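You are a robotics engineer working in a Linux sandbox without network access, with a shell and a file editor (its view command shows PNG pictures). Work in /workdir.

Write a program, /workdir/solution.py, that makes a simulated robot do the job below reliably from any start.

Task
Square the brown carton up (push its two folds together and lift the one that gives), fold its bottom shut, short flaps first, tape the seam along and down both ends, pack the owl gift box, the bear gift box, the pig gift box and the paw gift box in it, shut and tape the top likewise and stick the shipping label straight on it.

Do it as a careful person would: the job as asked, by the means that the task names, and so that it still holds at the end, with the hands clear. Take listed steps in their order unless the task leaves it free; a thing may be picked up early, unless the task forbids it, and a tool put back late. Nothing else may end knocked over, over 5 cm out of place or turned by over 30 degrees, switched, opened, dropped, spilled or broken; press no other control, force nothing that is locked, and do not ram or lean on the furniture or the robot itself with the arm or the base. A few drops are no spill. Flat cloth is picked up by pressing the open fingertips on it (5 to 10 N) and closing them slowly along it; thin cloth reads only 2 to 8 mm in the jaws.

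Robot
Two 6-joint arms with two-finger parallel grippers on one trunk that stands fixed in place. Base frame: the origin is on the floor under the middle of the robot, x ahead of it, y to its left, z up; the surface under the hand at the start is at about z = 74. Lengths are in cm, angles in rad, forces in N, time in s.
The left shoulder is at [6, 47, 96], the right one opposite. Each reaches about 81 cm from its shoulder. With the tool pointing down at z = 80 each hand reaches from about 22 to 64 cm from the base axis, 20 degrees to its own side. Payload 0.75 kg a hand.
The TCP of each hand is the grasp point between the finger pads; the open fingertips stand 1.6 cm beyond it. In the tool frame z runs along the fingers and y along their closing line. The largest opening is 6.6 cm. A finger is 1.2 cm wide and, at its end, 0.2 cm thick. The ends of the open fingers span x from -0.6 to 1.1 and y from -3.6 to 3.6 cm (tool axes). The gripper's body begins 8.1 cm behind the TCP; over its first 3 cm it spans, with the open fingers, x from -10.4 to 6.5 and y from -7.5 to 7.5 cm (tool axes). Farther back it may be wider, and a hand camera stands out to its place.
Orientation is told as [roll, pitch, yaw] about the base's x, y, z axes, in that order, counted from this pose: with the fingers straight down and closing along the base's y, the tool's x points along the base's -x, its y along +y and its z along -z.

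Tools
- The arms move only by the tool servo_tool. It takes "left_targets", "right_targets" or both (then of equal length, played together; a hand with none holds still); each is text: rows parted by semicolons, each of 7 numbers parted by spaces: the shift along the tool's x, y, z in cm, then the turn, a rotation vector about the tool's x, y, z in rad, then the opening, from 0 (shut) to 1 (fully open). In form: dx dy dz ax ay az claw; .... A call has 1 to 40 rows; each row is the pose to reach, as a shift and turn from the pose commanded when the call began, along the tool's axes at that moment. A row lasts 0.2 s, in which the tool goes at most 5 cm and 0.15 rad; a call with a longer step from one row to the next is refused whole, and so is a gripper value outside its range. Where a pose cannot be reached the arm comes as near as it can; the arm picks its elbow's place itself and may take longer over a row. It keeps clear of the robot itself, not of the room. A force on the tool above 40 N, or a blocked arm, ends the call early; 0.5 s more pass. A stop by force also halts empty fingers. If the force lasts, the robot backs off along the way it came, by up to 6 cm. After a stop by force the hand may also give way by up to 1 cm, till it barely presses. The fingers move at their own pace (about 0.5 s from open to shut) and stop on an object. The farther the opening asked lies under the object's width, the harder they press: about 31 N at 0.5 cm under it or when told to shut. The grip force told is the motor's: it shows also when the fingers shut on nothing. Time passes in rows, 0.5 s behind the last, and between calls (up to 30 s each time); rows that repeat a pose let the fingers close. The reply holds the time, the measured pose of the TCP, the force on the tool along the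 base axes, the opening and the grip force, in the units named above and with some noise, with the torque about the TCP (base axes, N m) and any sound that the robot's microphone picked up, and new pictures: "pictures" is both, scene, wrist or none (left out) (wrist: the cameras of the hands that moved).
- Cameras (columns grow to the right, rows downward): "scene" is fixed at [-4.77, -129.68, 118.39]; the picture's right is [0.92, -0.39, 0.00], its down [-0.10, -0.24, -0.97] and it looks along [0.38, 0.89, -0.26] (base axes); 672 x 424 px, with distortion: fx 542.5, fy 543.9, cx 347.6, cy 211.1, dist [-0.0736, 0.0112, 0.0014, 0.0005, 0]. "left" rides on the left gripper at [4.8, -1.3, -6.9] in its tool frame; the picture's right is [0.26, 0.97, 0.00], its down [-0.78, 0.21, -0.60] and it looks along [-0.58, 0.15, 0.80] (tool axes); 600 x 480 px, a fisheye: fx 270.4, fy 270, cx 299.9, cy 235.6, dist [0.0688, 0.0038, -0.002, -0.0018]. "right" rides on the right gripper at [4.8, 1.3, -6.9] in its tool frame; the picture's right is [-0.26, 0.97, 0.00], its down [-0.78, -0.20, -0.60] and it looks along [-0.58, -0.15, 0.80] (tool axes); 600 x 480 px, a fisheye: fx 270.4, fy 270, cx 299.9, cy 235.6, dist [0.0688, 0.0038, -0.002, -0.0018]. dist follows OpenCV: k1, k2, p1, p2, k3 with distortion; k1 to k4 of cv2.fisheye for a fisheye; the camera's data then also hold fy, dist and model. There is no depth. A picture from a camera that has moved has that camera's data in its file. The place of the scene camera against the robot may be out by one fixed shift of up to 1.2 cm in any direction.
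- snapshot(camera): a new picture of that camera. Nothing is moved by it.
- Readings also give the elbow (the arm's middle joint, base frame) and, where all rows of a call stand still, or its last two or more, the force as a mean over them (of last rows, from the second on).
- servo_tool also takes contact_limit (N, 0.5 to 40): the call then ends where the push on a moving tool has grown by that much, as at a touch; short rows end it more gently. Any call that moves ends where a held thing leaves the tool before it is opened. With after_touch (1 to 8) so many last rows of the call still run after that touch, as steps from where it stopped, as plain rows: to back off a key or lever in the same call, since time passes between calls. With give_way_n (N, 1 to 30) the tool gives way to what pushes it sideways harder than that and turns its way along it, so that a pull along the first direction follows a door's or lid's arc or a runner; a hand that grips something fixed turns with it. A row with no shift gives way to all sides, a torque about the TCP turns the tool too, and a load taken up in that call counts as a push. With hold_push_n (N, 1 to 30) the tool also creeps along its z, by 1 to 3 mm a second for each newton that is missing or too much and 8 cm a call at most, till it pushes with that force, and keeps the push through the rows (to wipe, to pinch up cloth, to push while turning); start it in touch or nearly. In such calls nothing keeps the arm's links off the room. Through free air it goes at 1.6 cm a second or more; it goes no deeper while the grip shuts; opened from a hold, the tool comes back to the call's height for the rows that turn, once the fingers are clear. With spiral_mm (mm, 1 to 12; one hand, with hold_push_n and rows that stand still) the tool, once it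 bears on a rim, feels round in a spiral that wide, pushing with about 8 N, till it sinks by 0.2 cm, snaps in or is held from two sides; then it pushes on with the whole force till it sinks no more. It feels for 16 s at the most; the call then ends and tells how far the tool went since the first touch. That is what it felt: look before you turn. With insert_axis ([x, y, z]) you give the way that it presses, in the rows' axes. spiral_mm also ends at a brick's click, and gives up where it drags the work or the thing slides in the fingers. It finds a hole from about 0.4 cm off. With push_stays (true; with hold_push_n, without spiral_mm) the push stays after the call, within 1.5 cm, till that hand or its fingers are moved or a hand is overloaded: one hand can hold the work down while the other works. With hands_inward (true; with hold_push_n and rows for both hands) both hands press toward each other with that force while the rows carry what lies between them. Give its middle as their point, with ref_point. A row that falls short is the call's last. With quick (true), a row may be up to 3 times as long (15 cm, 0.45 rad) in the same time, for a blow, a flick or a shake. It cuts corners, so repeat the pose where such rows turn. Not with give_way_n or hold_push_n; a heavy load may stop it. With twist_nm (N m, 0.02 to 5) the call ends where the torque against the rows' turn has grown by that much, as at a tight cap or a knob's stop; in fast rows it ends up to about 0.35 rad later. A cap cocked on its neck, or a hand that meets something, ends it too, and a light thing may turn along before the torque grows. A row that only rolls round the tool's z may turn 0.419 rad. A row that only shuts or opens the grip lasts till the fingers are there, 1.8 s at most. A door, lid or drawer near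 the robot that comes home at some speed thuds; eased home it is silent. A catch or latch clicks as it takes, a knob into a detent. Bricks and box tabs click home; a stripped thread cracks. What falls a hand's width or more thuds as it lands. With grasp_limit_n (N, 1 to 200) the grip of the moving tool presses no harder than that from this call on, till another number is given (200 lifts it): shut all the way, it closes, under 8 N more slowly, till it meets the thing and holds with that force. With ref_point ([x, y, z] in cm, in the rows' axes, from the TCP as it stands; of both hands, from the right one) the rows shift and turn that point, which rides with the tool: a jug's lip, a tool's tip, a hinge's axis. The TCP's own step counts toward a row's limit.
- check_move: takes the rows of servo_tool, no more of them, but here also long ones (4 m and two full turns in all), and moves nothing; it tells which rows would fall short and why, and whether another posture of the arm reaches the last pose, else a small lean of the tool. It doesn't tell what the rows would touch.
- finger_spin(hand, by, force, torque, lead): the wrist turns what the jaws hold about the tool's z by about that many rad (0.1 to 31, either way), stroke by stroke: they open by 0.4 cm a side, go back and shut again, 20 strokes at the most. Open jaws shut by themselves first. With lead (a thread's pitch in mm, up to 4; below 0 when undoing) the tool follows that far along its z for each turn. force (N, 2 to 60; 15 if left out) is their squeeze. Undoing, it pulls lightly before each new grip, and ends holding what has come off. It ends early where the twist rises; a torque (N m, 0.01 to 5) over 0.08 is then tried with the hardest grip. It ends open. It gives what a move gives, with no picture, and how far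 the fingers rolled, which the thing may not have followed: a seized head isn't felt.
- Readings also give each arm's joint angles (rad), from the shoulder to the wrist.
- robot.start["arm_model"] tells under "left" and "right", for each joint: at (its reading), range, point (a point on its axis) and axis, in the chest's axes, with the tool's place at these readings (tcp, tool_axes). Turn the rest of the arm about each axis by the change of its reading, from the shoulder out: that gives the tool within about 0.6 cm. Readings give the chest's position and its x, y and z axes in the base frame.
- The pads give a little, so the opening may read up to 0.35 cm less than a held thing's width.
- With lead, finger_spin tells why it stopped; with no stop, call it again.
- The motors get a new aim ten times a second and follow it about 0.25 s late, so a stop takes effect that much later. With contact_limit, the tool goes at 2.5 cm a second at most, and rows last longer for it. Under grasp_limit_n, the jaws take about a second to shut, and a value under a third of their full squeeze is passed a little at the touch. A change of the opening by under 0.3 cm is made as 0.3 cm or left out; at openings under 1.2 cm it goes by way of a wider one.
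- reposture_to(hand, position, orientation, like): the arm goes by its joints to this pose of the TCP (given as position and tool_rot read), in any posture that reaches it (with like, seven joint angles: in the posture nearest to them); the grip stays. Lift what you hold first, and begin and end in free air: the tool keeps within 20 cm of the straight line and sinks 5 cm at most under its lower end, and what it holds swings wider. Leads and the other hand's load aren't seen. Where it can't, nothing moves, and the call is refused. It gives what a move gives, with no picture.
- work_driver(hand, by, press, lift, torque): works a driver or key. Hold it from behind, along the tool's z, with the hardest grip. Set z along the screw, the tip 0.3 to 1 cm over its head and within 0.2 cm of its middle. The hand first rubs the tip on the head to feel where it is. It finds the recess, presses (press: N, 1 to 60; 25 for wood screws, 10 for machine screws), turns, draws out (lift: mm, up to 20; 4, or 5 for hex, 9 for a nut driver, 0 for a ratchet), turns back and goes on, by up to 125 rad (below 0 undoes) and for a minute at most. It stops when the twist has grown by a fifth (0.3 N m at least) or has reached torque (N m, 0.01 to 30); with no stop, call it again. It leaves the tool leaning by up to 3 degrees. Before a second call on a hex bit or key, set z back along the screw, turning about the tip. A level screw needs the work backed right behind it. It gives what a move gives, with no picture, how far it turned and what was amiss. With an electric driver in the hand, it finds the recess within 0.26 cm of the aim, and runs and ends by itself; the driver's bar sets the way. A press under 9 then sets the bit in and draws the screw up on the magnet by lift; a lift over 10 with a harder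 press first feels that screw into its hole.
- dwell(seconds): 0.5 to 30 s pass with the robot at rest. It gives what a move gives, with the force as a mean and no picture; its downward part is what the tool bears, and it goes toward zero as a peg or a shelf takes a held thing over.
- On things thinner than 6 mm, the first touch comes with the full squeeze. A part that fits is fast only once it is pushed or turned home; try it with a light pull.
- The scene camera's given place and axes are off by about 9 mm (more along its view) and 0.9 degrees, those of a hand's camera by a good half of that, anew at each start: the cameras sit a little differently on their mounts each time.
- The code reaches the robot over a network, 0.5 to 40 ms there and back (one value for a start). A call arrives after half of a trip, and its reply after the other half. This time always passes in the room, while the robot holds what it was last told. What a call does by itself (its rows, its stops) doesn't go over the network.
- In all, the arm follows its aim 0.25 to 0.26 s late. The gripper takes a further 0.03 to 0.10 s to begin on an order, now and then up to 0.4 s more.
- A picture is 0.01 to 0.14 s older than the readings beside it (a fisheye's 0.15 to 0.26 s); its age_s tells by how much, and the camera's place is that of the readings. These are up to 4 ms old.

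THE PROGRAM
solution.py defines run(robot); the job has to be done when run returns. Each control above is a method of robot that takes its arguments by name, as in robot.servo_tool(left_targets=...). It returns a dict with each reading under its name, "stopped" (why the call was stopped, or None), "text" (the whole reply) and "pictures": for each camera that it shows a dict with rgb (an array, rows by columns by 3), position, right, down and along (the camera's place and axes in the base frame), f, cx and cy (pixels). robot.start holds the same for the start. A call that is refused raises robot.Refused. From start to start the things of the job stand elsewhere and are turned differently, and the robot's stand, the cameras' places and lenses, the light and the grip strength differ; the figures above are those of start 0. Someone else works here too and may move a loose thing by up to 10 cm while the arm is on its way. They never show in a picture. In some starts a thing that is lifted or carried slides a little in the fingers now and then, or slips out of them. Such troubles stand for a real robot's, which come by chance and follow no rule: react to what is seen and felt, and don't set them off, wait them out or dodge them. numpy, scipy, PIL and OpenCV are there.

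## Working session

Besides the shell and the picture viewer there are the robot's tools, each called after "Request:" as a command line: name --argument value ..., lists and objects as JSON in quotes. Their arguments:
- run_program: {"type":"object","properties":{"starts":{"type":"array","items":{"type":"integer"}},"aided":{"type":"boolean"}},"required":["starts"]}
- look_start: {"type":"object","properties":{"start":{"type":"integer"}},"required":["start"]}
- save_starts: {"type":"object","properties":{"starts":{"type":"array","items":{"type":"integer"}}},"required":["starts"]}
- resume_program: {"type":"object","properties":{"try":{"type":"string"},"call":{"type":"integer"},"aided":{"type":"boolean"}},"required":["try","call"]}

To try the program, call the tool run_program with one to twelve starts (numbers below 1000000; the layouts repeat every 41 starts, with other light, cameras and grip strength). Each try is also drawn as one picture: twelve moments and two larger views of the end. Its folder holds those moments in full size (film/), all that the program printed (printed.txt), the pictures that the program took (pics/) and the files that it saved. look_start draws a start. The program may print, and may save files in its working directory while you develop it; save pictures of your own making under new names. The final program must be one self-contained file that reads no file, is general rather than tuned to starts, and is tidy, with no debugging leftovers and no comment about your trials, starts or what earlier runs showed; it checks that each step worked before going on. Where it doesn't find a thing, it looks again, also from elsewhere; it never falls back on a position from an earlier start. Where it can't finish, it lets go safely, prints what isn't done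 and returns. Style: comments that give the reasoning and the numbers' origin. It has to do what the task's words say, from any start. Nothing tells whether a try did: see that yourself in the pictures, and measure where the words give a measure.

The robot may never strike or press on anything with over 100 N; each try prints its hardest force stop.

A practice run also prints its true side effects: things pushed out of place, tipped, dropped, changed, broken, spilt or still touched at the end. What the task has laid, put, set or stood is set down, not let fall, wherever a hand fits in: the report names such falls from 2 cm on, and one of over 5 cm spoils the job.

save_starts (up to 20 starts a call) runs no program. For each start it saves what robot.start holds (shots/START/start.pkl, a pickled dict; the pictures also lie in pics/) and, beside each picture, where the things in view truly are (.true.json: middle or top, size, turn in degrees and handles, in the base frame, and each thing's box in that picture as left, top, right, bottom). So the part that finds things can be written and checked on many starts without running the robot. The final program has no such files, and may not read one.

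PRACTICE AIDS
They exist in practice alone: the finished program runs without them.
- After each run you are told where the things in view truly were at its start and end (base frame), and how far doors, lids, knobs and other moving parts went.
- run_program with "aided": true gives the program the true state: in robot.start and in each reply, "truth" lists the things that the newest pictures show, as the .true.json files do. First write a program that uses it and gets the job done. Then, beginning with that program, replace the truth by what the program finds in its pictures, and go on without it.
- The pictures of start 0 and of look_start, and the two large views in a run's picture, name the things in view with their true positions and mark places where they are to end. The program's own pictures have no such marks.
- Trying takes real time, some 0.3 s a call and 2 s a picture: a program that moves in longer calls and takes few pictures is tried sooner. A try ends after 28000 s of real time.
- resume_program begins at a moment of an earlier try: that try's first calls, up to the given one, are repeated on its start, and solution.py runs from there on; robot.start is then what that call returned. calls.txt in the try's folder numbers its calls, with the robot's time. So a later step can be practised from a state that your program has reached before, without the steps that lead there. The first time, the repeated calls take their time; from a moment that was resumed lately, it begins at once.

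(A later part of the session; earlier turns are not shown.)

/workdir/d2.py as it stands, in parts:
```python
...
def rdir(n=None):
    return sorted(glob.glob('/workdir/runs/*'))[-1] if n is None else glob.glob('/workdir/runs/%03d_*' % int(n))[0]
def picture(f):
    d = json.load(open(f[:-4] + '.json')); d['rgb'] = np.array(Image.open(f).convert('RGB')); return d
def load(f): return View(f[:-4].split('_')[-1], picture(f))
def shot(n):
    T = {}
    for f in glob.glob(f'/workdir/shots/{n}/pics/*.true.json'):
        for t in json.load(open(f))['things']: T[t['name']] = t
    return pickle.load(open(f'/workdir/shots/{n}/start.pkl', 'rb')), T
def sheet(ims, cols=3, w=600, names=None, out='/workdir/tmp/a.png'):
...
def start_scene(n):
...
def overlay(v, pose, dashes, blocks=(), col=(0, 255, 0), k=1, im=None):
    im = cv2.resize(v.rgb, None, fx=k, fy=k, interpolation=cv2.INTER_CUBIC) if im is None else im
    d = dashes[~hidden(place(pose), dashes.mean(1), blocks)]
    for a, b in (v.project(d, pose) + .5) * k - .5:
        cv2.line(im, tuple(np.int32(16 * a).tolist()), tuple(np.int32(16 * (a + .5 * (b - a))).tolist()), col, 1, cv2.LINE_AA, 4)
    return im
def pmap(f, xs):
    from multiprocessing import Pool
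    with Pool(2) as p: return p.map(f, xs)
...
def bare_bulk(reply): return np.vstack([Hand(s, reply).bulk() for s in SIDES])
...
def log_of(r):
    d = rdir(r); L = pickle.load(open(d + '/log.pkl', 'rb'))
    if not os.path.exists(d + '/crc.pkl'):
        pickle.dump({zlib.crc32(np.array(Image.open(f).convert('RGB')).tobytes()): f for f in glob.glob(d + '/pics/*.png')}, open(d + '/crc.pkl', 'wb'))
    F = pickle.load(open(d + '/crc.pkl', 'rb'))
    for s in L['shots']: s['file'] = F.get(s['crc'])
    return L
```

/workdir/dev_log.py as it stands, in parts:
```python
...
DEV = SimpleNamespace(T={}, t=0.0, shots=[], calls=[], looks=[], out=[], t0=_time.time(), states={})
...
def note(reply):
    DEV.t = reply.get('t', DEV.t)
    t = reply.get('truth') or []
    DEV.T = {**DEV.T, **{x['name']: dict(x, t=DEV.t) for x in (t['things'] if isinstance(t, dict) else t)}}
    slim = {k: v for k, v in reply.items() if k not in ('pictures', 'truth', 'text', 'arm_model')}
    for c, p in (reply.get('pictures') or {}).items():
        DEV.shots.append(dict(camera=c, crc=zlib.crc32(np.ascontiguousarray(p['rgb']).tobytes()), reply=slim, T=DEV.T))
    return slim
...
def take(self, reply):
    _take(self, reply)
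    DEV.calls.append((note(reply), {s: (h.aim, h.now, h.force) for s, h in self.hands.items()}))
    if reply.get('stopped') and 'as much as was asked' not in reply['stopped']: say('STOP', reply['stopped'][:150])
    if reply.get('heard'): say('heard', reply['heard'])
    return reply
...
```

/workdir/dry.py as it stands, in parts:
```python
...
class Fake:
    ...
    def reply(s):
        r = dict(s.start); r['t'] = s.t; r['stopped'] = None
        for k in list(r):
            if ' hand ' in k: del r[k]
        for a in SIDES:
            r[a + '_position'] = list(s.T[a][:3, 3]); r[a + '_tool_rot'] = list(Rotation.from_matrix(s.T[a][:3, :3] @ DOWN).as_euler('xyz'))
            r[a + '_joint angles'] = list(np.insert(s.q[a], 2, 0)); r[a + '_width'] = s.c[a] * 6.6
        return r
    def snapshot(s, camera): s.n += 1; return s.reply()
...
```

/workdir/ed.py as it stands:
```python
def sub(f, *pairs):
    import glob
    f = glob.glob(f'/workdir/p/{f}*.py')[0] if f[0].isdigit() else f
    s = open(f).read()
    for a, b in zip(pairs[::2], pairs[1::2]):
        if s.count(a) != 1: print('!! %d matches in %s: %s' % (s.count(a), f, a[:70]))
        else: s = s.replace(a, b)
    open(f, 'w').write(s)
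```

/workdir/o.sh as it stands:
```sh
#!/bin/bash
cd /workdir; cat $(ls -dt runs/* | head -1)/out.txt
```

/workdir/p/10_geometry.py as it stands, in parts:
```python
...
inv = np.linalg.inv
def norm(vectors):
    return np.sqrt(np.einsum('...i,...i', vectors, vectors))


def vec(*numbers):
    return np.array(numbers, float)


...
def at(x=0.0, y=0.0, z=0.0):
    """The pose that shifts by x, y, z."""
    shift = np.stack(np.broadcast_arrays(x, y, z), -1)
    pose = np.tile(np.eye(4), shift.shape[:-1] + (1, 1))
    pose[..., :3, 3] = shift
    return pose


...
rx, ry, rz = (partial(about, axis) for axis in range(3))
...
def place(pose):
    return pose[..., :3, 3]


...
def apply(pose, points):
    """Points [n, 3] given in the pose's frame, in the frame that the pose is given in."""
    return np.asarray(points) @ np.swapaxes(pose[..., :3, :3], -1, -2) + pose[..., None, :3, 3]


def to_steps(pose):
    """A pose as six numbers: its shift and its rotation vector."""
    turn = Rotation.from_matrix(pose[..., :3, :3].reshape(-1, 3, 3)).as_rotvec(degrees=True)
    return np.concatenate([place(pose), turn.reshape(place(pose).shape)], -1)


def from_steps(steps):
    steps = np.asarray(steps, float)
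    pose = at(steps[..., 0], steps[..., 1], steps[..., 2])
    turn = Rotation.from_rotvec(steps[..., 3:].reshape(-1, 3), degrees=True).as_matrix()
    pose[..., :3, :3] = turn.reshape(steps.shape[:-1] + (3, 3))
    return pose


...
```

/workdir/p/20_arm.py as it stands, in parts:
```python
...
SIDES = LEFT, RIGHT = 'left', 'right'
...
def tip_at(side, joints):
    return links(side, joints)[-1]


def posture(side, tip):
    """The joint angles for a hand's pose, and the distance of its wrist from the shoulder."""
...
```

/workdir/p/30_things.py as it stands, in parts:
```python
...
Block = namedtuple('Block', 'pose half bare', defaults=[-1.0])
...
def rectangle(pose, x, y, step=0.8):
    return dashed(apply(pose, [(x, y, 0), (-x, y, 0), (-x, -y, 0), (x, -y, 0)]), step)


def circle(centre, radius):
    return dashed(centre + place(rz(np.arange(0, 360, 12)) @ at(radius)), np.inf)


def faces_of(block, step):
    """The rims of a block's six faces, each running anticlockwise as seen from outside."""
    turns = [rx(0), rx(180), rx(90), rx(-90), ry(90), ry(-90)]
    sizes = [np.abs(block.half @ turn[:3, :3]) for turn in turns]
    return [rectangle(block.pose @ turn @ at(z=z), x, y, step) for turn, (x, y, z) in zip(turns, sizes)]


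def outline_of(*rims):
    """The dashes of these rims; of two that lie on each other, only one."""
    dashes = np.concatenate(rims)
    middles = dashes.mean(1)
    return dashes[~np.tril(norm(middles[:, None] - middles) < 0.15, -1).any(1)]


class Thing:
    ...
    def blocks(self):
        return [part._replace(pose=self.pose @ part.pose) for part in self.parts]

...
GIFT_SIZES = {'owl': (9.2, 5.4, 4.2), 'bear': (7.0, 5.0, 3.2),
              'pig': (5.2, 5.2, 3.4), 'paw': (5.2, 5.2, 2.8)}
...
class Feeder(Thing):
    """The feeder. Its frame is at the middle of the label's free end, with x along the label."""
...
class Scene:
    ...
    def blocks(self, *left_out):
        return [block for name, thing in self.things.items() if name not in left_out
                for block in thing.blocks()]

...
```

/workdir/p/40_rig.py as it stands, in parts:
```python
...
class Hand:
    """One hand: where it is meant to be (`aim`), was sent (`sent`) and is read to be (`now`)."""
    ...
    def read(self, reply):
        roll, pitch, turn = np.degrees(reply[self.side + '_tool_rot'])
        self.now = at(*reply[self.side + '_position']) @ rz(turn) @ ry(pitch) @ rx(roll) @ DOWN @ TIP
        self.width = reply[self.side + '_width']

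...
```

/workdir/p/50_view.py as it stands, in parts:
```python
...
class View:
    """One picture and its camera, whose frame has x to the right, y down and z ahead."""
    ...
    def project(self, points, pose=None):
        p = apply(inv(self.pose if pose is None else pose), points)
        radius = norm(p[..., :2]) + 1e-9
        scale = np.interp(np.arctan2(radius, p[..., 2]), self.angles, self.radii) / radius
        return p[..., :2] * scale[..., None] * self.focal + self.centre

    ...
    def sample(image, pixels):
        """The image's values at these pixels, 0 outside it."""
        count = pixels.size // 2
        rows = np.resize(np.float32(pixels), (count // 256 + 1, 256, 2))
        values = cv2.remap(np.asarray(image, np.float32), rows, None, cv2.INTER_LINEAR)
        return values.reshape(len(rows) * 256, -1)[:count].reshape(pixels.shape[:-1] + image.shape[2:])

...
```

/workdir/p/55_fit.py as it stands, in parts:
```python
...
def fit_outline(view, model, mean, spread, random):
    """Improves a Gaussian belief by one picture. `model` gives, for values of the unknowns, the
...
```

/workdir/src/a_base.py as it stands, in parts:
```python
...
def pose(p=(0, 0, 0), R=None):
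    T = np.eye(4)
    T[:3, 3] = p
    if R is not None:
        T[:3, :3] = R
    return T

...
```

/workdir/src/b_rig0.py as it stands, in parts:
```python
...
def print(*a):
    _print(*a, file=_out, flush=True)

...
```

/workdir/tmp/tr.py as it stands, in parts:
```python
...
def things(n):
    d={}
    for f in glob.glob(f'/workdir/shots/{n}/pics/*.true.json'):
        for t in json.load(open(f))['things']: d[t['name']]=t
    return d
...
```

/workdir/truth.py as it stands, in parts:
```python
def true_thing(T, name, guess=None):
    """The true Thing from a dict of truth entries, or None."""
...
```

Request:
run_program --starts '[0,9,22]' --aided true

```text
start 0: the program ran to its end; ended at 5 s after 4 calls; force stops 0; side effects: none; picture: runs/061_start0/film.png
truly, at the start (base frame, cm): owl gift box middle [43.1, 8.4, 76.1], turned -102.0 degrees; brown carton inside top [37.0, -23.0, 82.3], turned -90.0 degrees; bear gift box middle [34.1, 15.7, 75.6], turned -117.0 degrees; pig gift box middle [29.8, 4.2, 75.7], turned 160.0 degrees; paw gift box middle [34.9, -8.5, 75.4], turned 88.0 degrees; shipping label middle [53.5, 1.5, 81.5], turned -90.0 degrees; brown carton back wall middle [41.5, -39.0, 75.1], turned to 178.0 degrees (shut 90.0, open 0.0); brown carton right wall middle [41.5, -42.0, 74.5], turned to 2.0 degrees (shut 90.0, open 0.0); brown carton back bottom flap middle [32.4, -39.0, 75.1], turned to 0.0 degrees (shut 90.0, open 0.0); brown carton back top flap middle [50.6, -39.0, 75.1], turned to 0.0 degrees (shut 90.0, open 0.0); brown carton right bottom flap middle [32.8, -42.0, 74.5], turned to -0.0 degrees (shut 90.0, open 0.0); brown carton right top flap middle [50.2, -42.0, 74.5], turned to -0.0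 degrees (shut 90.0, open 0.0); brown carton front bottom flap middle [32.4, -23.0, 74.2], turned to 0.0 degrees (shut 90.0, open 0.0); brown carton left wall middle [41.5, -20.0, 74.8], turned to 2.0 degrees (shut 90.0, open 0.0); brown carton front top flap middle [50.6, -23.0, 74.2], turned to 0.0 degrees (shut 90.0, open 0.0); brown carton left bottom flap middle [32.8, -20.0, 74.8], turned to 0.0 degrees (shut 90.0, open 0.0)
truly, at the end (base frame, cm): brown carton middle [41.5, -23.0, 74.2], turned -90.0 degrees; owl gift box middle [43.1, 8.4, 76.1], turned -102.0 degrees; brown carton inside top [37.0, -23.0, 82.3], turned -90.0 degrees; bear gift box middle [34.1, 15.7, 75.6], turned -117.0 degrees; pig gift box middle [29.8, 4.2, 75.7], turned 160.0 degrees; paw gift box middle [34.9, -8.5, 75.4], turned 88.0 degrees; shipping label middle [53.5, 1.5, 81.5], turned -90.0 degrees; brown carton left bottom flap middle [32.8, -20.0, 74.8], turned to 0.0 degrees (shut 90.0, open 0.0); brown carton front bottom flap middle [32.4, -23.0, 74.2], turned to 0.0 degrees (shut 90.0, open 0.0); brown carton left wall middle [41.5, -20.0, 74.8], turned to 2.0 degrees (shut 90.0, open 0.0); label feeder middle [56.1, 1.5, 77.7], turned -90.0 degrees; brown carton back bottom flap middle [32.4, -39.0, 75.1], turned to 0.0 degrees (shut 90.0, open 0.0); brown carton right bottom flap middle [32.8, -42.0, 74.5], turned to -0.0 degrees (shut 90.0, open 0.0); brown carton back wall middle [41.5, -39.0, 75.1], turned to 178.0 degrees (shut 90.0, open 0.0); brown carton left top flap middle [50.2, -20.0, 74.8], turned to 0.0 degrees (shut 90.0, open 0.0); brown carton right wall middle [41.5, -42.0, 74.5], turned to 2.0 degrees (shut 90.0, open 0.0)
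truly, parts that move: brown carton back wall turns from 90 (shut) to 0 (open) degrees: 178 at the start, 178 to 178 on the way, 178 at the end; brown carton right wall turns from 90 (shut) to 0 (open) degrees: 2 at the start, 2 to 2 on the way, 2 at the end; brown carton back bottom flap turns from 90 (shut) to 0 (open) degrees: 0 at the start, 0 to 0 on the way, 0 at the end; brown carton back top flap turns from 90 (shut) to 0 (open) degrees: 0 at the start, 0 to 0 on the way, 0 at the end; brown carton right bottom flap turns from 90 (shut) to 0 (open) degrees: -0 at the start, -0 to -0 on the way, -0 at the end; brown carton right top flap turns from 90 (shut) to 0 (open) degrees: -0 at the start, -0 to -0 on the way, -0 at the end; brown carton front bottom flap turns from 90 (shut) to 0 (open) degrees: 0 at the start, 0 to 0 on the way, 0 at the end; brown carton left wall turns from 90 (shut) to 0 (open) degrees: 2 at the start, 2 to 2 on the way, 2 at the end

start 9: the program ran to its end; ended at 5 s after 4 calls; force stops 0; side effects: none; picture: runs/061_start9/film.png
truly, at the start (base frame, cm): brown carton middle [50.0, -22.9, 74.2], turned -98.0 degrees; owl gift box middle [31.7, -5.3, 76.1], turned -3.0 degrees; brown carton inside top [45.6, -22.3, 82.3], turned -98.0 degrees; bear gift box middle [29.0, 9.8, 75.6], turned -96.0 degrees; pig gift box middle [43.8, -4.8, 75.7], turned -158.0 degrees; paw gift box middle [45.1, 11.2, 75.4], turned 50.0 degrees; shipping label middle [55.0, 1.4, 81.5], turned -97.0 degrees; brown carton back bottom flap middle [38.8, -37.5, 75.1], turned to 0.0 degrees (shut 90.0, open 0.0); brown carton right bottom flap middle [38.8, -40.5, 74.5], turned to -0.0 degrees (shut 90.0, open 0.0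); brown carton back wall middle [47.9, -38.7, 75.1], turned to 178.0 degrees (shut 90.0, open 0.0); brown carton front bottom flap middle [40.9, -21.7, 74.2], turned to 0.0 degrees (shut 90.0, open 0.0); brown carton left bottom flap middle [41.7, -18.7, 74.8], turned to 0.0 degrees (shut 90.0, open 0.0); brown carton left wall middle [50.4, -19.9, 74.8], turned to 2.0 degrees (shut 90.0, open 0.0); brown carton back top flap middle [56.9, -39.9, 75.1], turned to 0.0 degrees (shut 90.0, open 0.0); brown carton front top flap middle [59.0, -24.1, 74.2], turned to 0.0 degrees (shut 90.0, open 0.0); brown carton left top flap middle [59.1, -21.0, 74.8], turned to 0.0 degrees (shut 90.0, open 0.0)
truly, at the end (base frame, cm): brown carton middle [50.0, -22.9, 74.2], turned -98.0 degrees; owl gift box middle [31.7, -5.3, 76.1], turned -3.0 degrees; brown carton inside top [45.6, -22.3, 82.3], turned -98.0 degrees; bear gift box middle [29.0, 9.8, 75.6], turned -96.0 degrees; pig gift box middle [43.8, -4.8, 75.7], turned -158.0 degrees; paw gift box middle [45.1, 11.2, 75.4], turned 50.0 degrees; shipping label middle [55.0, 1.4, 81.5], turned -97.0 degrees; brown carton left bottom flap middle [41.7, -18.7, 74.8], turned to 0.0 degrees (shut 90.0, open 0.0); brown carton front bottom flap middle [40.9, -21.7, 74.2], turned to 0.0 degrees (shut 90.0, open 0.0); label feeder middle [57.6, 1.1, 77.7], turned -97.0 degrees; brown carton left wall middle [50.4, -19.9, 74.8], turned to 2.0 degrees (shut 90.0, open 0.0); brown carton back bottom flap middle [38.8, -37.5, 75.1], turned to 0.0 degrees (shut 90.0, open 0.0); brown carton right bottom flap middle [38.8, -40.5, 74.5], turned to -0.0 degrees (shut 90.0, open 0.0); brown carton back wall middle [47.9, -38.7, 75.1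], turned to 178.0 degrees (shut 90.0, open 0.0); brown carton left top flap middle [59.1, -21.0, 74.8], turned to 0.0 degrees (shut 90.0, open 0.0); brown carton front top flap middle [59.0, -24.1, 74.2], turned to 0.0 degrees (shut 90.0, open 0.0)
truly, parts that move: brown carton back bottom flap turns from 90 (shut) to 0 (open) degrees: 0 at the start, 0 to 0 on the way, 0 at the end; brown carton right bottom flap turns from 90 (shut) to 0 (open) degrees: -0 at the start, -0 to -0 on the way, -0 at the end; brown carton back wall turns from 90 (shut) to 0 (open) degrees: 178 at the start, 178 to 178 on the way, 178 at the end; brown carton front bottom flap turns from 90 (shut) to 0 (open) degrees: 0 at the start, 0 to 0 on the way, 0 at the end; brown carton left bottom flap turns from 90 (shut) to 0 (open) degrees: 0 at the start, 0 to 0 on the way, 0 at the end; brown carton left wall turns from 90 (shut) to 0 (open) degrees: 2 at the start, 2 to 2 on the way, 2 at the end; brown carton back top flap turns from 90 (shut) to 0 (open) degrees: 0 at the start, 0 to 0 on the way, 0 at the end; brown carton front top flap turns from 90 (shut) to 0 (open) degrees: 0 at the start, 0 to 0 on the way, 0 at the end

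start 22: the program ran to its end; ended at 5 s after 4 calls; force stops 0; side effects: none; picture: runs/061_start22/film.png
truly, at the start (base frame, cm): brown carton middle [47.5, -23.4, 74.2], turned -98.0 degrees; owl gift box middle [42.8, 20.2, 76.1], turned -93.0 degrees; brown carton inside top [43.1, -22.7, 82.3], turned -98.0 degrees; bear gift box middle [33.4, 13.7, 75.6], turned 97.0 degrees; pig gift box middle [40.8, 3.3, 75.7], turned 149.0 degrees; paw gift box middle [35.0, -6.0, 75.4], turned 57.0 degrees; shipping label middle [53.1, -1.0, 81.5], turned -59.0 degrees; brown carton left bottom flap middle [39.3, -19.2, 74.8], turned to 0.0 degrees (shut 90.0, open 0.0); brown carton front bottom flap middle [38.5, -22.1, 74.2], turned to 0.0 degrees (shut 90.0, open 0.0); brown carton left wall middle [48.0, -20.4, 74.8], turned to 2.0 degrees (shut 90.0, open 0.0); brown carton back bottom flap middle [36.2, -37.9, 75.1], turned to 0.0 degrees (shut 90.0, open 0.0); brown carton back wall middle [45.2, -39.2, 75.1], turned to 178.0 degrees (shut 90.0, open 0.0); label feeder middle [55.3, 0.4, 77.7], turned -59.0 degrees; brown carton right bottom flap middle [36.2, -40.9, 74.5], turned to -0.0 degrees (shut 90.0, open 0.0); brown carton left top flap middle [56.6, -21.7, 74.8], turned to 0.0 degrees (shut 90.0, open 0.0); brown carton front top flap middle [56.6, -24.7, 74.2], turned to 0.0 degrees (shut 90.0, open 0.0)
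truly, at the end (base frame, cm): brown carton middle [47.5, -23.4, 74.2], turned -98.0 degrees; owl gift box middle [42.8, 20.2, 76.1], turned -93.0 degrees; brown carton inside top [43.1, -22.7, 82.3], turned -98.0 degrees; bear gift box middle [33.4, 13.7, 75.6], turned 97.0 degrees; pig gift box middle [40.8, 3.3, 75.7], turned 149.0 degrees; paw gift box middle [35.0, -6.0, 75.4], turned 57.0 degrees; shipping label middle [53.1, -1.0, 81.5], turned -59.0 degrees; label feeder middle [55.3, 0.4, 77.7], turned -59.0 degrees; brown carton left bottom flap middle [39.3, -19.2, 74.8], turned to 0.0 degrees (shut 90.0, open 0.0); brown carton front bottom flap middle [38.5, -22.1, 74.2], turned to 0.0 degrees (shut 90.0, open 0.0); brown carton left wall middle [48.0, -20.4, 74.8], turned to 2.0 degrees (shut 90.0, open 0.0); brown carton back bottom flap middle [36.2, -37.9, 75.1], turned to 0.0 degrees (shut 90.0, open 0.0); brown carton right bottom flap middle [36.2, -40.9, 74.5], turned to -0.0 degrees (shut 90.0, open 0.0); brown carton back wall middle [45.2, -39.2, 75.1], turned to 178.0 degrees (shut 90.0, open 0.0); brown carton left top flap middle [56.6, -21.7, 74.8], turned to 0.0 degrees (shut 90.0, open 0.0); brown carton back top flap middle [54.3, -40.5, 75.1], turned to 0.0 degrees (shut 90.0, open 0.0)
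truly, parts that move: brown carton left bottom flap turns from 90 (shut) to 0 (open) degrees: 0 at the start, 0 to 0 on the way, 0 at the end; brown carton front bottom flap turns from 90 (shut) to 0 (open) degrees: 0 at the start, 0 to 0 on the way, 0 at the end; brown carton left wall turns from 90 (shut) to 0 (open) degrees: 2 at the start, 2 to 2 on the way, 2 at the end; brown carton back bottom flap turns from 90 (shut) to 0 (open) degrees: 0 at the start, 0 to 0 on the way, 0 at the end; brown carton back wall turns from 90 (shut) to 0 (open) degrees: 178 at the start, 178 to 178 on the way, 178 at the end; brown carton right bottom flap turns from 90 (shut) to 0 (open) degrees: -0 at the start, -0 to -0 on the way, -0 at the end; brown carton left top flap turns from 90 (shut) to 0 (open) degrees: 0 at the start, 0 to 0 on the way, 0 at the end; brown carton front top flap turns from 90 (shut) to 0 (open) degrees: 0 at the start, 0 to 0 on the way, 0 at the end
```

```bash
cd /workdir; cat runs/061*/out.txt; tail -n 2 runs/06[23]*/out.txt
```

```text
    5 left 3.40 [ 75.  23.  99. -39.  43.  95.] [0.2 0.2] [0.2 0.3]
    5 Traceback (most recent call last):
  File "solution.py", line 1492, in dev_run
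    try: main(robot)
         ~~~~^^^^^^^
  File "solution.py", line 1514, in main
    rig.take(robot.snapshot(camera=side))
    ~~~~~~~~^^^^^^^^^^^^^^^^^^^^^^^^^^^^^
  File "solution.py", line 1484, in take
    _take(self, reply)
    ~~~~~^^^^^^^^^^^^^
  File "solution.py", line 627, in take
    hand.read(reply)
    ~~~~~~~~~^^^^^^^
  File "solution.py", line 580, in read
    roll, pitch, turn = np.degrees(reply[self.side + '_tool_rot'])
                                   ~~~~~^^^^^^^^^^^^^^^^^^^^^^^^^
KeyError: 'left_tool_rot'

    5 real 5 s, 3 calls, 3 pictures
    5 left 3.10 [ 69.  22. 101. -38.  40.  90.] [0.1 0.4] [0.1 0.5]
    5 Traceback (most recent call last):
  File "solution.py", line 1492, in dev_run
    try: main(robot)
         ~~~~^^^^^^^
  File "solution.py", line 1514, in main
    rig.take(robot.snapshot(camera=side))
    ~~~~~~~~^^^^^^^^^^^^^^^^^^^^^^^^^^^^^
  File "solution.py", line 1484, in take
    _take(self, reply)
    ~~~~~^^^^^^^^^^^^^
  File "solution.py", line 627, in take
    hand.read(reply)
    ~~~~~~~~~^^^^^^^
  File "solution.py", line 580, in read
    roll, pitch, turn = np.degrees(reply[self.side + '_tool_rot'])
                                   ~~~~~^^^^^^^^^^^^^^^^^^^^^^^^^
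KeyError: 'left_tool_rot'

    5 real 5 s, 3 calls, 3 pictures
    5 left 3.20 [ 71.  27.  92. -36.  43.  88.] [0.3 0.3] [0.3 0.4]
    5 Traceback (most recent call last):
  File "solution.py", line 1492, in dev_run
    try: main(robot)
         ~~~~^^^^^^^
  File "solution.py", line 1514, in main
    rig.take(robot.snapshot(camera=side))
    ~~~~~~~~^^^^^^^^^^^^^^^^^^^^^^^^^^^^^
  File "solution.py", line 1484, in take
    _take(self, reply)
    ~~~~~^^^^^^^^^^^^^
  File "solution.py", line 627, in take
    hand.read(reply)
    ~~~~~~~~~^^^^^^^
  File "solution.py", line 580, in read
    roll, pitch, turn = np.degrees(reply[self.side + '_tool_rot'])
                                   ~~~~~^^^^^^^^^^^^^^^^^^^^^^^^^
KeyError: 'left_tool_rot'

    5 real 5 s, 3 calls, 3 picturestail: cannot open 'runs/06[23]*/out.txt' for reading: No such file or directory
```

```bash
cd /workdir && python3 - <<'E'
from ed import sub
sub('dev_log.py',"    for c, p in (reply.get('pictures')","    slim = DEV.last = {**getattr(DEV, 'last', {}), **slim}\n    for c, p in (reply.get('pictures')")
sub('exp/e51.py',"rig.take(robot.snapshot(camera=side))","note(robot.snapshot(camera=side))","k < 14","k < 24")
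E
cat p/[1-7]*.py truth.py dev_log.py exp/e51.py > solution.py; python3 -m py_compile solution.py; rm -r runs/061_start{9,22}
```

```text
(no output)
```

Request:
run_program --starts '[9]' --aided true

```text
start 9: the program ran to its end; ended at 288 s after 150 calls; force stops 0; side effects: none; picture: runs/062_start9/film.png
truly, at the start (base frame, cm): brown carton middle [50.0, -22.9, 74.2], turned -98.0 degrees; owl gift box middle [31.7, -5.3, 76.1], turned -3.0 degrees; brown carton inside top [45.6, -22.3, 82.3], turned -98.0 degrees; bear gift box middle [29.0, 9.8, 75.6], turned -96.0 degrees; pig gift box middle [43.8, -4.8, 75.7], turned -158.0 degrees; paw gift box middle [45.1, 11.2, 75.4], turned 50.0 degrees; shipping label middle [55.0, 1.4, 81.5], turned -97.0 degrees; brown carton back bottom flap middle [38.8, -37.5, 75.1], turned to 0.0 degrees (shut 90.0, open 0.0); brown carton right bottom flap middle [38.8, -40.5, 74.5], turned to -0.0 degrees (shut 90.0, open 0.0); brown carton back wall middle [47.9, -38.7, 75.1], turned to 178.0 degrees (shut 90.0, open 0.0); brown carton front bottom flap middle [40.9, -21.7, 74.2], turned to 0.0 degrees (shut 90.0, open 0.0); brown carton left bottom flap middle [41.7, -18.7, 74.8], turned to 0.0 degrees (shut 90.0, open 0.0); brown carton left wall middle [50.4, -19.9, 74.8], turned to 2.0 degrees (shut 90.0, open 0.0); brown carton back top flap middle [56.9, -39.9, 75.1], turned to 0.0 degrees (shut 90.0, open 0.0); brown carton front top flap middle [59.0, -24.1, 74.2], turned to 0.0 degrees (shut 90.0, open 0.0); brown carton left top flap middle [59.1, -21.0, 74.8], turned to 0.0 degrees (shut 90.0, open 0.0)
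truly, at the end (base frame, cm): brown carton middle [50.0, -22.9, 74.2], turned -98.0 degrees; owl gift box middle [31.7, -5.3, 76.1], turned -3.0 degrees; brown carton inside top [45.6, -22.3, 82.3], turned -98.0 degrees; bear gift box middle [29.0, 9.8, 75.6], turned -96.0 degrees; pig gift box middle [43.8, -4.8, 75.7], turned -158.0 degrees; paw gift box middle [45.1, 11.2, 75.4], turned 50.0 degrees; shipping label middle [55.0, 1.4, 81.5], turned -97.0 degrees; brown carton left wall middle [50.4, -19.9, 74.8], turned to 2.0 degrees (shut 90.0, open 0.0); brown carton left bottom flap middle [41.7, -18.7, 74.8], turned to 0.0 degrees (shut 90.0, open 0.0); brown carton front bottom flap middle [40.9, -21.7, 74.2], turned to 0.0 degrees (shut 90.0, open 0.0); brown carton left top flap middle [59.1, -21.0, 74.8], turned to 0.0 degrees (shut 90.0, open 0.0); brown carton front top flap middle [59.0, -24.1, 74.2], turned to 0.0 degrees (shut 90.0, open 0.0); brown carton back wall middle [47.9, -38.7, 75.1], turned to 178.0 degrees (shut 90.0, open 0.0); brown carton back bottom flap middle [38.8, -37.5, 75.1], turned to 0.0 degrees (shut 90.0, open 0.0); little owl middle [31.5, 41.0, 75.9], turned -90.0 degrees; brown carton back top flap middle [56.9, -39.9, 75.1], turned to 0.0 degrees (shut 90.0, open 0.0)
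truly, parts that move: brown carton back bottom flap turns from 90 (shut) to 0 (open) degrees: 0 at the start, 0 to 0 on the way, 0 at the end; brown carton right bottom flap turns from 90 (shut) to 0 (open) degrees: -0 at the start, -0 to -0 on the way, -0 at the end; brown carton back wall turns from 90 (shut) to 0 (open) degrees: 178 at the start, 178 to 178 on the way, 178 at the end; brown carton front bottom flap turns from 90 (shut) to 0 (open) degrees: 0 at the start, 0 to 0 on the way, 0 at the end; brown carton left bottom flap turns from 90 (shut) to 0 (open) degrees: 0 at the start, 0 to 0 on the way, 0 at the end; brown carton left wall turns from 90 (shut) to 0 (open) degrees: 2 at the start, 2 to 2 on the way, 2 at the end; brown carton back top flap turns from 90 (shut) to 0 (open) degrees: 0 at the start, 0 to 0 on the way, 0 at the end; brown carton front top flap turns from 90 (shut) to 0 (open) degrees: 0 at the start, 0 to 0 on the way, 0 at the end
```

```bash
cd /workdir; ./o.sh | awk 'NR%4==0' | cut -c1-120; ./o.sh | tail -n 3
cat > tmp/v3.py <<'E'
exec(open('/workdir/d2.py').read())
r=int(sys.argv[1]); n=int(rdir(r).split('start')[1]); S,T=shot(n); L=log_of(r)
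th=[true_thing(T,k) for k in (*GIFT_SIZES,'feeder','flat')]
D=np.concatenate([apply(t.pose,t.outline) for t in th]); B=[b for t in th[:-1] for b in t.blocks()]
def one(e):
    s=e['camera']; v=View(s,picture(e['file']),bare_bulk(e['reply'])); F=Hand(s,e['reply']).now
    model=lambda p:(F@from_steps(p)@inv(F)@v.pose,D,B)
    m,C,seen,met=fit_outline(v,model,np.zeros(6),np.diag(vec(1,1,1,3,3,3)**2),np.random.default_rng(0))
    return s,posture(s,F)[0],m,C,met
O=pmap(one,[e for e in L['shots'] if e['camera'] in SIDES]); pickle.dump(O,open(f'tmp/err{r}.pkl','wb'))
for s in SIDES:
  for o in sorted([o for o in O if o[0]==s],key=lambda o:o[1][5]): print(s[0],*['%4d'%x for x in o[1]],o[2].round(1),'%.2f'%o[4])
E
export OMP_NUM_THREADS=1 OPENBLAS_NUM_THREADS=1; python3 tmp/v3.py 62
```

```text
   18 left 2.40 [ 45.  16.  91.   4.  58. -44.] [0.2 0.3] [0.2 0.3]
   37 left 8.10 [ 60.  41.  52.  -2.  70. 158.] [0.2 0.4] [0.2 0.5]
   68 left 5.00 [ 81.  24.  90. -44.  58.  92.] [0.4 0.6] [0.4 0.6]
   91 left 5.90 [ 53.  18.  82.  -9.  59. -65.] [0.3 0.5] [0.3 0.5]
  108 left 5.10 [ 67.  30.  80. -28.  60. -12.] [0.1 0.2] [0.1 0.5]
  134 left 4.80 [  37.   33.   65.   26.   66. -144.] [0.2 0.6] [0.2 0.7]
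  159 right 4.00 [  42.   19.   93.  -15.   51. -140.] [0.2 0.3] [0.2 0.3]
  180 right 4.80 [35. 22. 84.  4. 79. 22.] [0.3 0.5] [0.3 0.6]
  202 right 3.50 [ 36.   9. 107.  12.  42. 110.] [0.3 0.4] [0.3 0.6]
  238 right 10.80 [ 28.  21.  97.  28.  46. 118.] [0.1 0.2] [0.1 0.2]
  257 right 4.70 [34. 38. 66.  8. 88. 49.] [0.3 0.6] [0.3 0.7]
  288 right 4.90 [ 37.  22.  68. -15.  87. -73.] [0.3 0.2] [0.3 0.2]
  283 right 11.80 [  41.   29.   79.   -9.   61. -161.] [0.2 0.3] [0.1 0.2]
  288 right 4.90 [ 37.  22.  68. -15.  87. -73.] [0.3 0.2] [0.3 0.2]
  288 real 218 s, 102 calls, 51 pictures
l   37   32   64   25   66 -143 [-0.3 -0.3  1.3  3.8  0.8  2.7] 0.82
l   69   24  105  -65   24 -135 [0.7 0.3 0.6 0.8 0.8 4.4] 0.85
l   56   30   57   -5   72 -117 [-0.1  0.3  0.8  2.5  2.4  2.8] 0.85
l   23   23   88   43   66  -76 [ 0.2 -0.5  1.2  0.1  4.   2.4] 0.81
l   35   16   97   26   49  -72 [-0.2 -0.4  1.1  0.1  2.8  3.7] 0.84
l   37   12  109   26   36  -71 [-0.4 -0.6  1.   0.2  2.3  4.6] 0.85
l   53   18   81   -8   59  -64 [-0.6  0.2  0.7 -0.8  2.9  3.3] 0.84
l   54   36   55   -4   76  -53 [-0.4  0.2  0.8 -1.5  3.1  2.4] 0.82
l   45   15   91    4   58  -43 [-0.4 -0.   0.8 -1.9  2.6  3.5] 0.86
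l   58   36   68  -14   66  -32 [-0.6  0.3  0.5 -2.4  2.1  3.3] 0.87
l   66   29   79  -28   60  -12 [-0.9  0.3  0.3 -2.6  0.6  3.7] 0.89
l   29   30   76   39   78    0 [-0.1  0.3  1.3 -4.3  0.7  1.7] 0.85
l   39   21   99   41   39    2 [ 0.4 -0.2  1.3 -3.   0.5  4.2] 0.86
l   53   44   52    2   70   15 [-0.4 -0.   0.8 -3.  -0.5  2.8] 0.85
l   47   22   65   11   79   27 [-0.5 -0.1  1.1 -3.8 -1.4  2. ] 0.85
l   67   21   97  -20   41   57 [-0.5 -0.8  0.6 -1.8 -2.   4.3] 0.83
l   61   25   52    0  103   61 [-0.8 -0.4  0.5 -2.5 -3.2  0.6] 0.78
l   82   13  107  -54   48   64 [-1.4 -0.5  0.1 -0.3 -2.6  3.9] 0.85
l   75   41   51  -27   82   80 [-0.5 -0.8  0.5 -1.3 -4.2  2.2] 0.86
l   70   27   91  -36   43   88 [-0.4 -1.1  0.5 -0.4 -2.5  4.3] 0.86
l   81   24   90  -44   57   92 [-0.7 -1.2  0.3 -0.1 -3.5  3.8] 0.86
l   46   26   83   26   49   95 [-0.2  0.2  1.2 -0.7 -3.3  3.9] 0.83
l   84   27   84  -40   56  153 [ 0.4 -1.1  0.3  1.8 -1.9  3.6] 0.82
l   59   40   52   -2   69  158 [-0.1 -0.2  0.8  3.  -1.9  2.8] 0.83
l   73   22   90  -33   49  159 [ 0.5 -0.7  0.4  2.1 -1.4  3.6] 0.81
r   40   28   78   -9   60 -160 [ 0.1  0.6  0.6  2.2 -1.5  1.5] 0.74
r    8   17   82   28   76 -156 [ 1.3 -0.3 -0.1  2.6 -2.6 -0.2] 0.80
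r   42   18   92  -14   50 -139 [ 0.1  0.8  0.6  1.1 -2.1  1.9] 0.81
r   23   32   71    7   66 -127 [ 0.9  0.3  0.3  1.5 -3.3  0.3] 0.74
r    4   17   86   27   73 -121 [ 0.8 -0.5  0.   1.1 -3.9 -0. ] 0.80
r    9  -17  139   29   26 -110 [ 0.6  0.2  1.1  0.1 -2.2  2.7] 0.86
r   24   40   60    5   81 -104 [ 0.8  0.1  0.2  0.3 -4.  -0.6] 0.75
r   42   29   60  -15   87  -97 [ 0.7  0.5  0.7 -0.6 -3.5 -0.6] 0.80
r    1   24   88   28   75  -90 [ 0.5  0.2  0.1 -0.1 -4.6  0.4] 0.81
r   36   22   68  -14   86  -72 [ 0.6  0.3  0.7 -2.2 -3.2 -0.6] 0.78
r   42   35   68  -20   82  -47 [ 0.7  0.7  0.9 -2.9 -2.   0.3] 0.76
r   36   20   94   -6   57   -5 [ 1.1  0.4  0.6 -2.9 -0.4  1.8] 0.87
r   64   28   86  -41   77   17 [ 1.4  0.6  0.9 -3.   2.6  0.7] 0.90
r   21   -1  106    0   76   21 [ 0.3  0.1  0.3 -3.4  2.8  0.2] 0.82
r   34   22   83    4   79   21 [ 0.7  0.2  0.2 -2.9  1.4  0.1] 0.84
r   34   38   66    8   87   48 [ 0.5  0.1 -0.1 -2.3  3.2 -0.6] 0.77
r    0   32   93   54   76   71 [ 1.3  1.4 -0.7 -0.3  3.7 -0.1] 0.80
r   23   18   76   28   82   81 [ 0.5  0.4 -0.3 -0.2  3.4 -0.1] 0.83
r   30   34   70    4   77   89 [ 0.8 -0.3  0.8  0.   2.3 -0. ] 0.81
r   36    9  107   11   40  110 [0.  0.4 0.  1.  1.9 1.9] 0.79
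r   29   18   91   22   55  115 [ 0.4  0.4 -0.2  1.1  2.4  1.1] 0.75
r   28   20   96   28   45  117 [ 0.5  0.7 -0.1  1.3  2.   1.5] 0.78
r   28   26   71    9   80  119 [ 0.3  0.2 -0.   1.8  3.1 -0.1] 0.79
r   39   29   67    0   81  123 [ 0.2 -0.1  0.2  1.7  2.6  0. ] 0.77
r   32   30   69    7   77  127 [0.3 0.1 0.  1.8 2.5 0. ] 0.79
```

```bash
cd /workdir && cat > tmp/v4.py <<'E'
exec(open('/workdir/d2.py').read())
O=pickle.load(open('tmp/err62.pkl','rb'))
def cols(s,q):
    F=tip_at(s,q); R=F[:3,:3]; J=(to_steps(inv(F)@tip_at(s,q+.01*np.eye(6)))/.01).T; z=np.zeros((3,3))
    Jr=J.copy(); Jr[:3]=0; Jp=J-Jr
    g=(R@J[:3])[2]
    return dict(mount=np.eye(6),joints=J,jrot=Jr,jpos=Jp,wrot=np.vstack([z,R.T]),wpos=np.vstack([R.T,z]),flex=(J*g)[:,1:5])
for s in SIDES:
  for use in ('mount','mount joints','mount wrot wpos','mount joints wpos','mount joints flex','mount jrot wpos','mount jrot jpos','mount joints wrot wpos'):
    A=[];b=[];A0=[];b0=[]
    for o in O:
        if o[0]!=s: continue
        c=cols(s,o[1]); M=np.hstack([c[k] for k in use.split()]); W=inv(np.linalg.cholesky(o[3]+np.diag(vec(.05,.05,.05,.1,.1,.1)**2)))
        A.append(W@M); b.append(W@o[2]); A0.append(M); b0.append(o[2])
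    A=np.vstack(A); b=np.concatenate(b); pr=np.r_[[.3]*3,[.5]*3,[3]*(A.shape[1]-6)]
    x=np.linalg.solve(A.T@A+np.diag(1/pr**2),A.T@b)
    print(s,use,'chi %.2f'%np.std(A@x-b),np.sqrt(np.mean((np.array(A0)@x-b0)**2,0)),x.round(1))
E
python3 tmp/v4.py
```

```text
left mount chi 10.10 [0.47 0.5  0.36 2.16 2.44 0.98] [-0.4 -0.1  0.7 -0.1  0.2  3. ]
left mount joints chi 1.35 [0.12 0.2  0.09 0.45 0.31 0.23] [-0.3 -0.2  0.4 -0.1 -0.1  0.   1.2  1.2 -1.2 -3.8  0.6 -0.4]
left mount wrot wpos chi 3.31 [0.41 0.42 0.26 0.89 0.68 0.53] [-0.2 -0.1  0.7  0.5 -0.3 -4.9  4.4 -4.7 -6.7 -0.1 -0.5  0. ]
left mount joints wpos chi 0.82 [0.09 0.11 0.09 0.34 0.23 0.19] [-0.2 -0.2  0.3 -0.  -0.3  0.   0.8  1.  -0.5 -3.8  0.4 -0.7 -0.1 -0.6  0.3]
left mount joints flex chi 1.26 [0.11 0.2  0.1  0.5  0.33 0.19] [-0.3 -0.2  0.2 -0.1 -0.2  0.   1.2  2.3 -1.7 -3.8  0.7 -0.3  0.8 -0.5  1.3  0.7]
left mount jrot wpos chi 2.92 [0.41 0.4  0.29 0.73 0.65 0.34] [-0.1 -0.1  0.4 -0.  -0.6 -0.   2.   0.3  0.3 -4.9  0.4  0.8  0.  -0.6 -0.3]
left mount jrot jpos chi 0.97 [0.08 0.15 0.1  0.34 0.17 0.2 ] [-0.3 -0.2  0.6  0.  -0.3  0.   0.8  0.3  0.3 -3.9  0.3 -0.6  1.2  0.7 -0.8 -3.6  0.1  0.1]
left mount joints wrot wpos chi 0.72 [0.07 0.1  0.1  0.3  0.2  0.19] [-0.2 -0.1  0.4  0.1 -0.4  0.   0.7  0.8 -0.4 -3.5  0.3 -0.3  0.6 -0.4 -0.5 -0.2 -0.6  0.2]
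right mount chi 9.64 [0.39 0.45 0.5  1.91 2.84 0.92] [ 0.7  0.5  0.   0.3 -0.1  0.6]
right mount joints chi 1.56 [0.24 0.23 0.25 0.46 0.57 0.32] [ 0.5  0.3  0.4  0.1 -0.2 -0.1 -1.6  0.2 -0.4  3.5  0.9 -2. ]
right mount wrot wpos chi 3.18 [0.37 0.48 0.34 0.75 0.76 0.65] [ 0.6  0.4  0.9  0.6 -0.4 -5.2  3.3  2.7 -5.4  0.  -0.6  0.6]
right mount joints wpos chi 1.27 [0.21 0.22 0.21 0.34 0.47 0.26] [ 0.6  0.3  0.1 -0.1 -0.2 -0.  -0.5 -0.5  0.   3.6  1.2 -1.   0.7 -0.7 -0.7]
right mount joints flex chi 1.51 [0.24 0.22 0.23 0.45 0.55 0.31] [ 0.5  0.2  0.4  0.1 -0.2 -0.1 -1.6  1.1 -1.   3.5  1.  -2.1  1.  -0.9 -0.1  0.5]
right mount jrot wpos chi 2.32 [0.36 0.43 0.35 0.73 0.67 0.34] [ 0.6  0.4  0.5  0.2 -0.2 -0.1 -2.1 -0.2 -0.2  4.1  1.4 -2.7  0.2 -0.4  0.2]
right mount jrot jpos chi 1.29 [0.22 0.23 0.26 0.37 0.46 0.27] [ 0.6  0.2  0.3 -0.  -0.2 -0.  -0.8 -0.3 -0.3  3.7  1.2 -1.3 -1.7 -0.1  0.3  3.6  0.1  0.1]
right mount joints wrot wpos chi 1.14 [0.19 0.22 0.22 0.32 0.43 0.26] [ 0.6  0.3 -0.  -0.1 -0.2 -0.  -0.7 -0.1  0.1  3.4  1.1 -1.1  0.5 -0.4  0.1  0.7 -0.5 -0.4]
```

```bash
cd /workdir
cat > tmp/v5.py <<'E'
exec(open('/workdir/d2.py').read())
O=pickle.load(open('tmp/err62.pkl','rb')); L=log_of(62); T=L['shots'][-1]['T']; print(T.get('red tape gun'),T.get('label feeder'))
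V=[]
for e,o in zip([e for e in L['shots'] if e['camera'] in SIDES],O):
    s=e['camera']; v=View(s,picture(e['file']),bare_bulk(e['reply'])); F=Hand(s,e['reply']).now; v.pose=F@from_steps(o[2])@inv(F)@v.pose; V.append(v)
pickle.dump([(v.camera,v.pose) for v in V],open('tmp/poses62.pkl','wb'))
G=true_thing(T,'gun') or start_scene(9)[1].things['gun']; Fd=true_thing(T,'feeder')
def gun(p):
    h=Block(at(p[0]),p[1:4]); hub=vec(p[4],p[5],0)
    return np.concatenate([rectangle(h.pose@at(z=z*p[3]),p[1],p[2],p[1]/8) if 0 else apply(h.pose@at(z=z*p[3]),rectangle(at(),6,1)*(p[1]/6,p[2],1)) for z in (1,-1)]+[circle(hub+p[7]*Z,p[6]),circle(hub+p[9]*Z,p[8]),circle(hub+p[10]*Z,p[8])]),[h,*[Block(at(*hub)@rz(a),vec(5.2,2.2,2.5)) for a in (0,45,90,135)]]
U=outline_of(*faces_of(Block(at(),vec(1,1,1)),.15))
def feeder(p):
    b=Block(at(p[0],0,p[1]),p[2:5]); return np.concatenate([apply(b.pose,U*b.half),Feeder.outline]),[b]
ims=[]
for th,f,m,c in ((G,gun,vec(.25,6.3,1,1.6,12.6,2.45,3.3,2.8,5.5,2.5,-2.5),9),(Fd,feeder,vec(8.3,-3.8,5.9,6,3.75),6)):
    C=np.eye(len(m))*.4**2; ctr=place(th.pose@at(c))
    W=sorted(V,key=lambda v:-v.sample(v.clear,v.project(apply(th.pose,f(m)[0][:,0]))).mean()/norm(ctr-place(v.pose))**.5)[:10]
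    def model(p,v): D,B=f(p[6:]); return v.pose@from_steps(p[:6]),apply(th.pose,D),[b._replace(pose=th.pose@b.pose) for b in B]
    from scipy.linalg import block_diag
    for v in W:
        mm,CC,seen,met=fit_outline(v,lambda p:model(p,v),np.r_[np.zeros(6),m],block_diag(np.diag(vec(.1,.1,.1,.2,.2,.2)**2),C+.003*np.eye(len(m))),np.random.default_rng(0)); m,C=mm[6:],CC[6:,6:]
    print(m,met)
    for v in W[:4]:
        im=overlay(v,*model(np.r_[np.zeros(6),m],v),k=2); r=int(2*270*(19 if c==9 else 11)/norm(ctr-place(v.pose)))
        ims.append(cv2.getRectSubPix(im,(2*r,2*r),tuple(map(float,2*v.project(ctr[None])[0]))))
sheet(ims,4,300)
E
export OMP_NUM_THREADS=1 OPENBLAS_NUM_THREADS=1; python3 tmp/v5.py
```

```text
None {'name': 'label feeder', 'centre': [57.6, 1.1, 77.7], 'size': [12.0, 11.8, 7.5], 'yaw': -97.0, 'tilt': 0, 'foot_top_z': [74.0, 81.5], 't': 283.2}
[ 0.29  6.26  1.01  1.39 12.73  1.98  3.49  2.51  5.19  2.54 -2.14] 0.706879687604106
[ 8.67 -3.78  5.35  5.89  3.55] 0.8641757980654279
```

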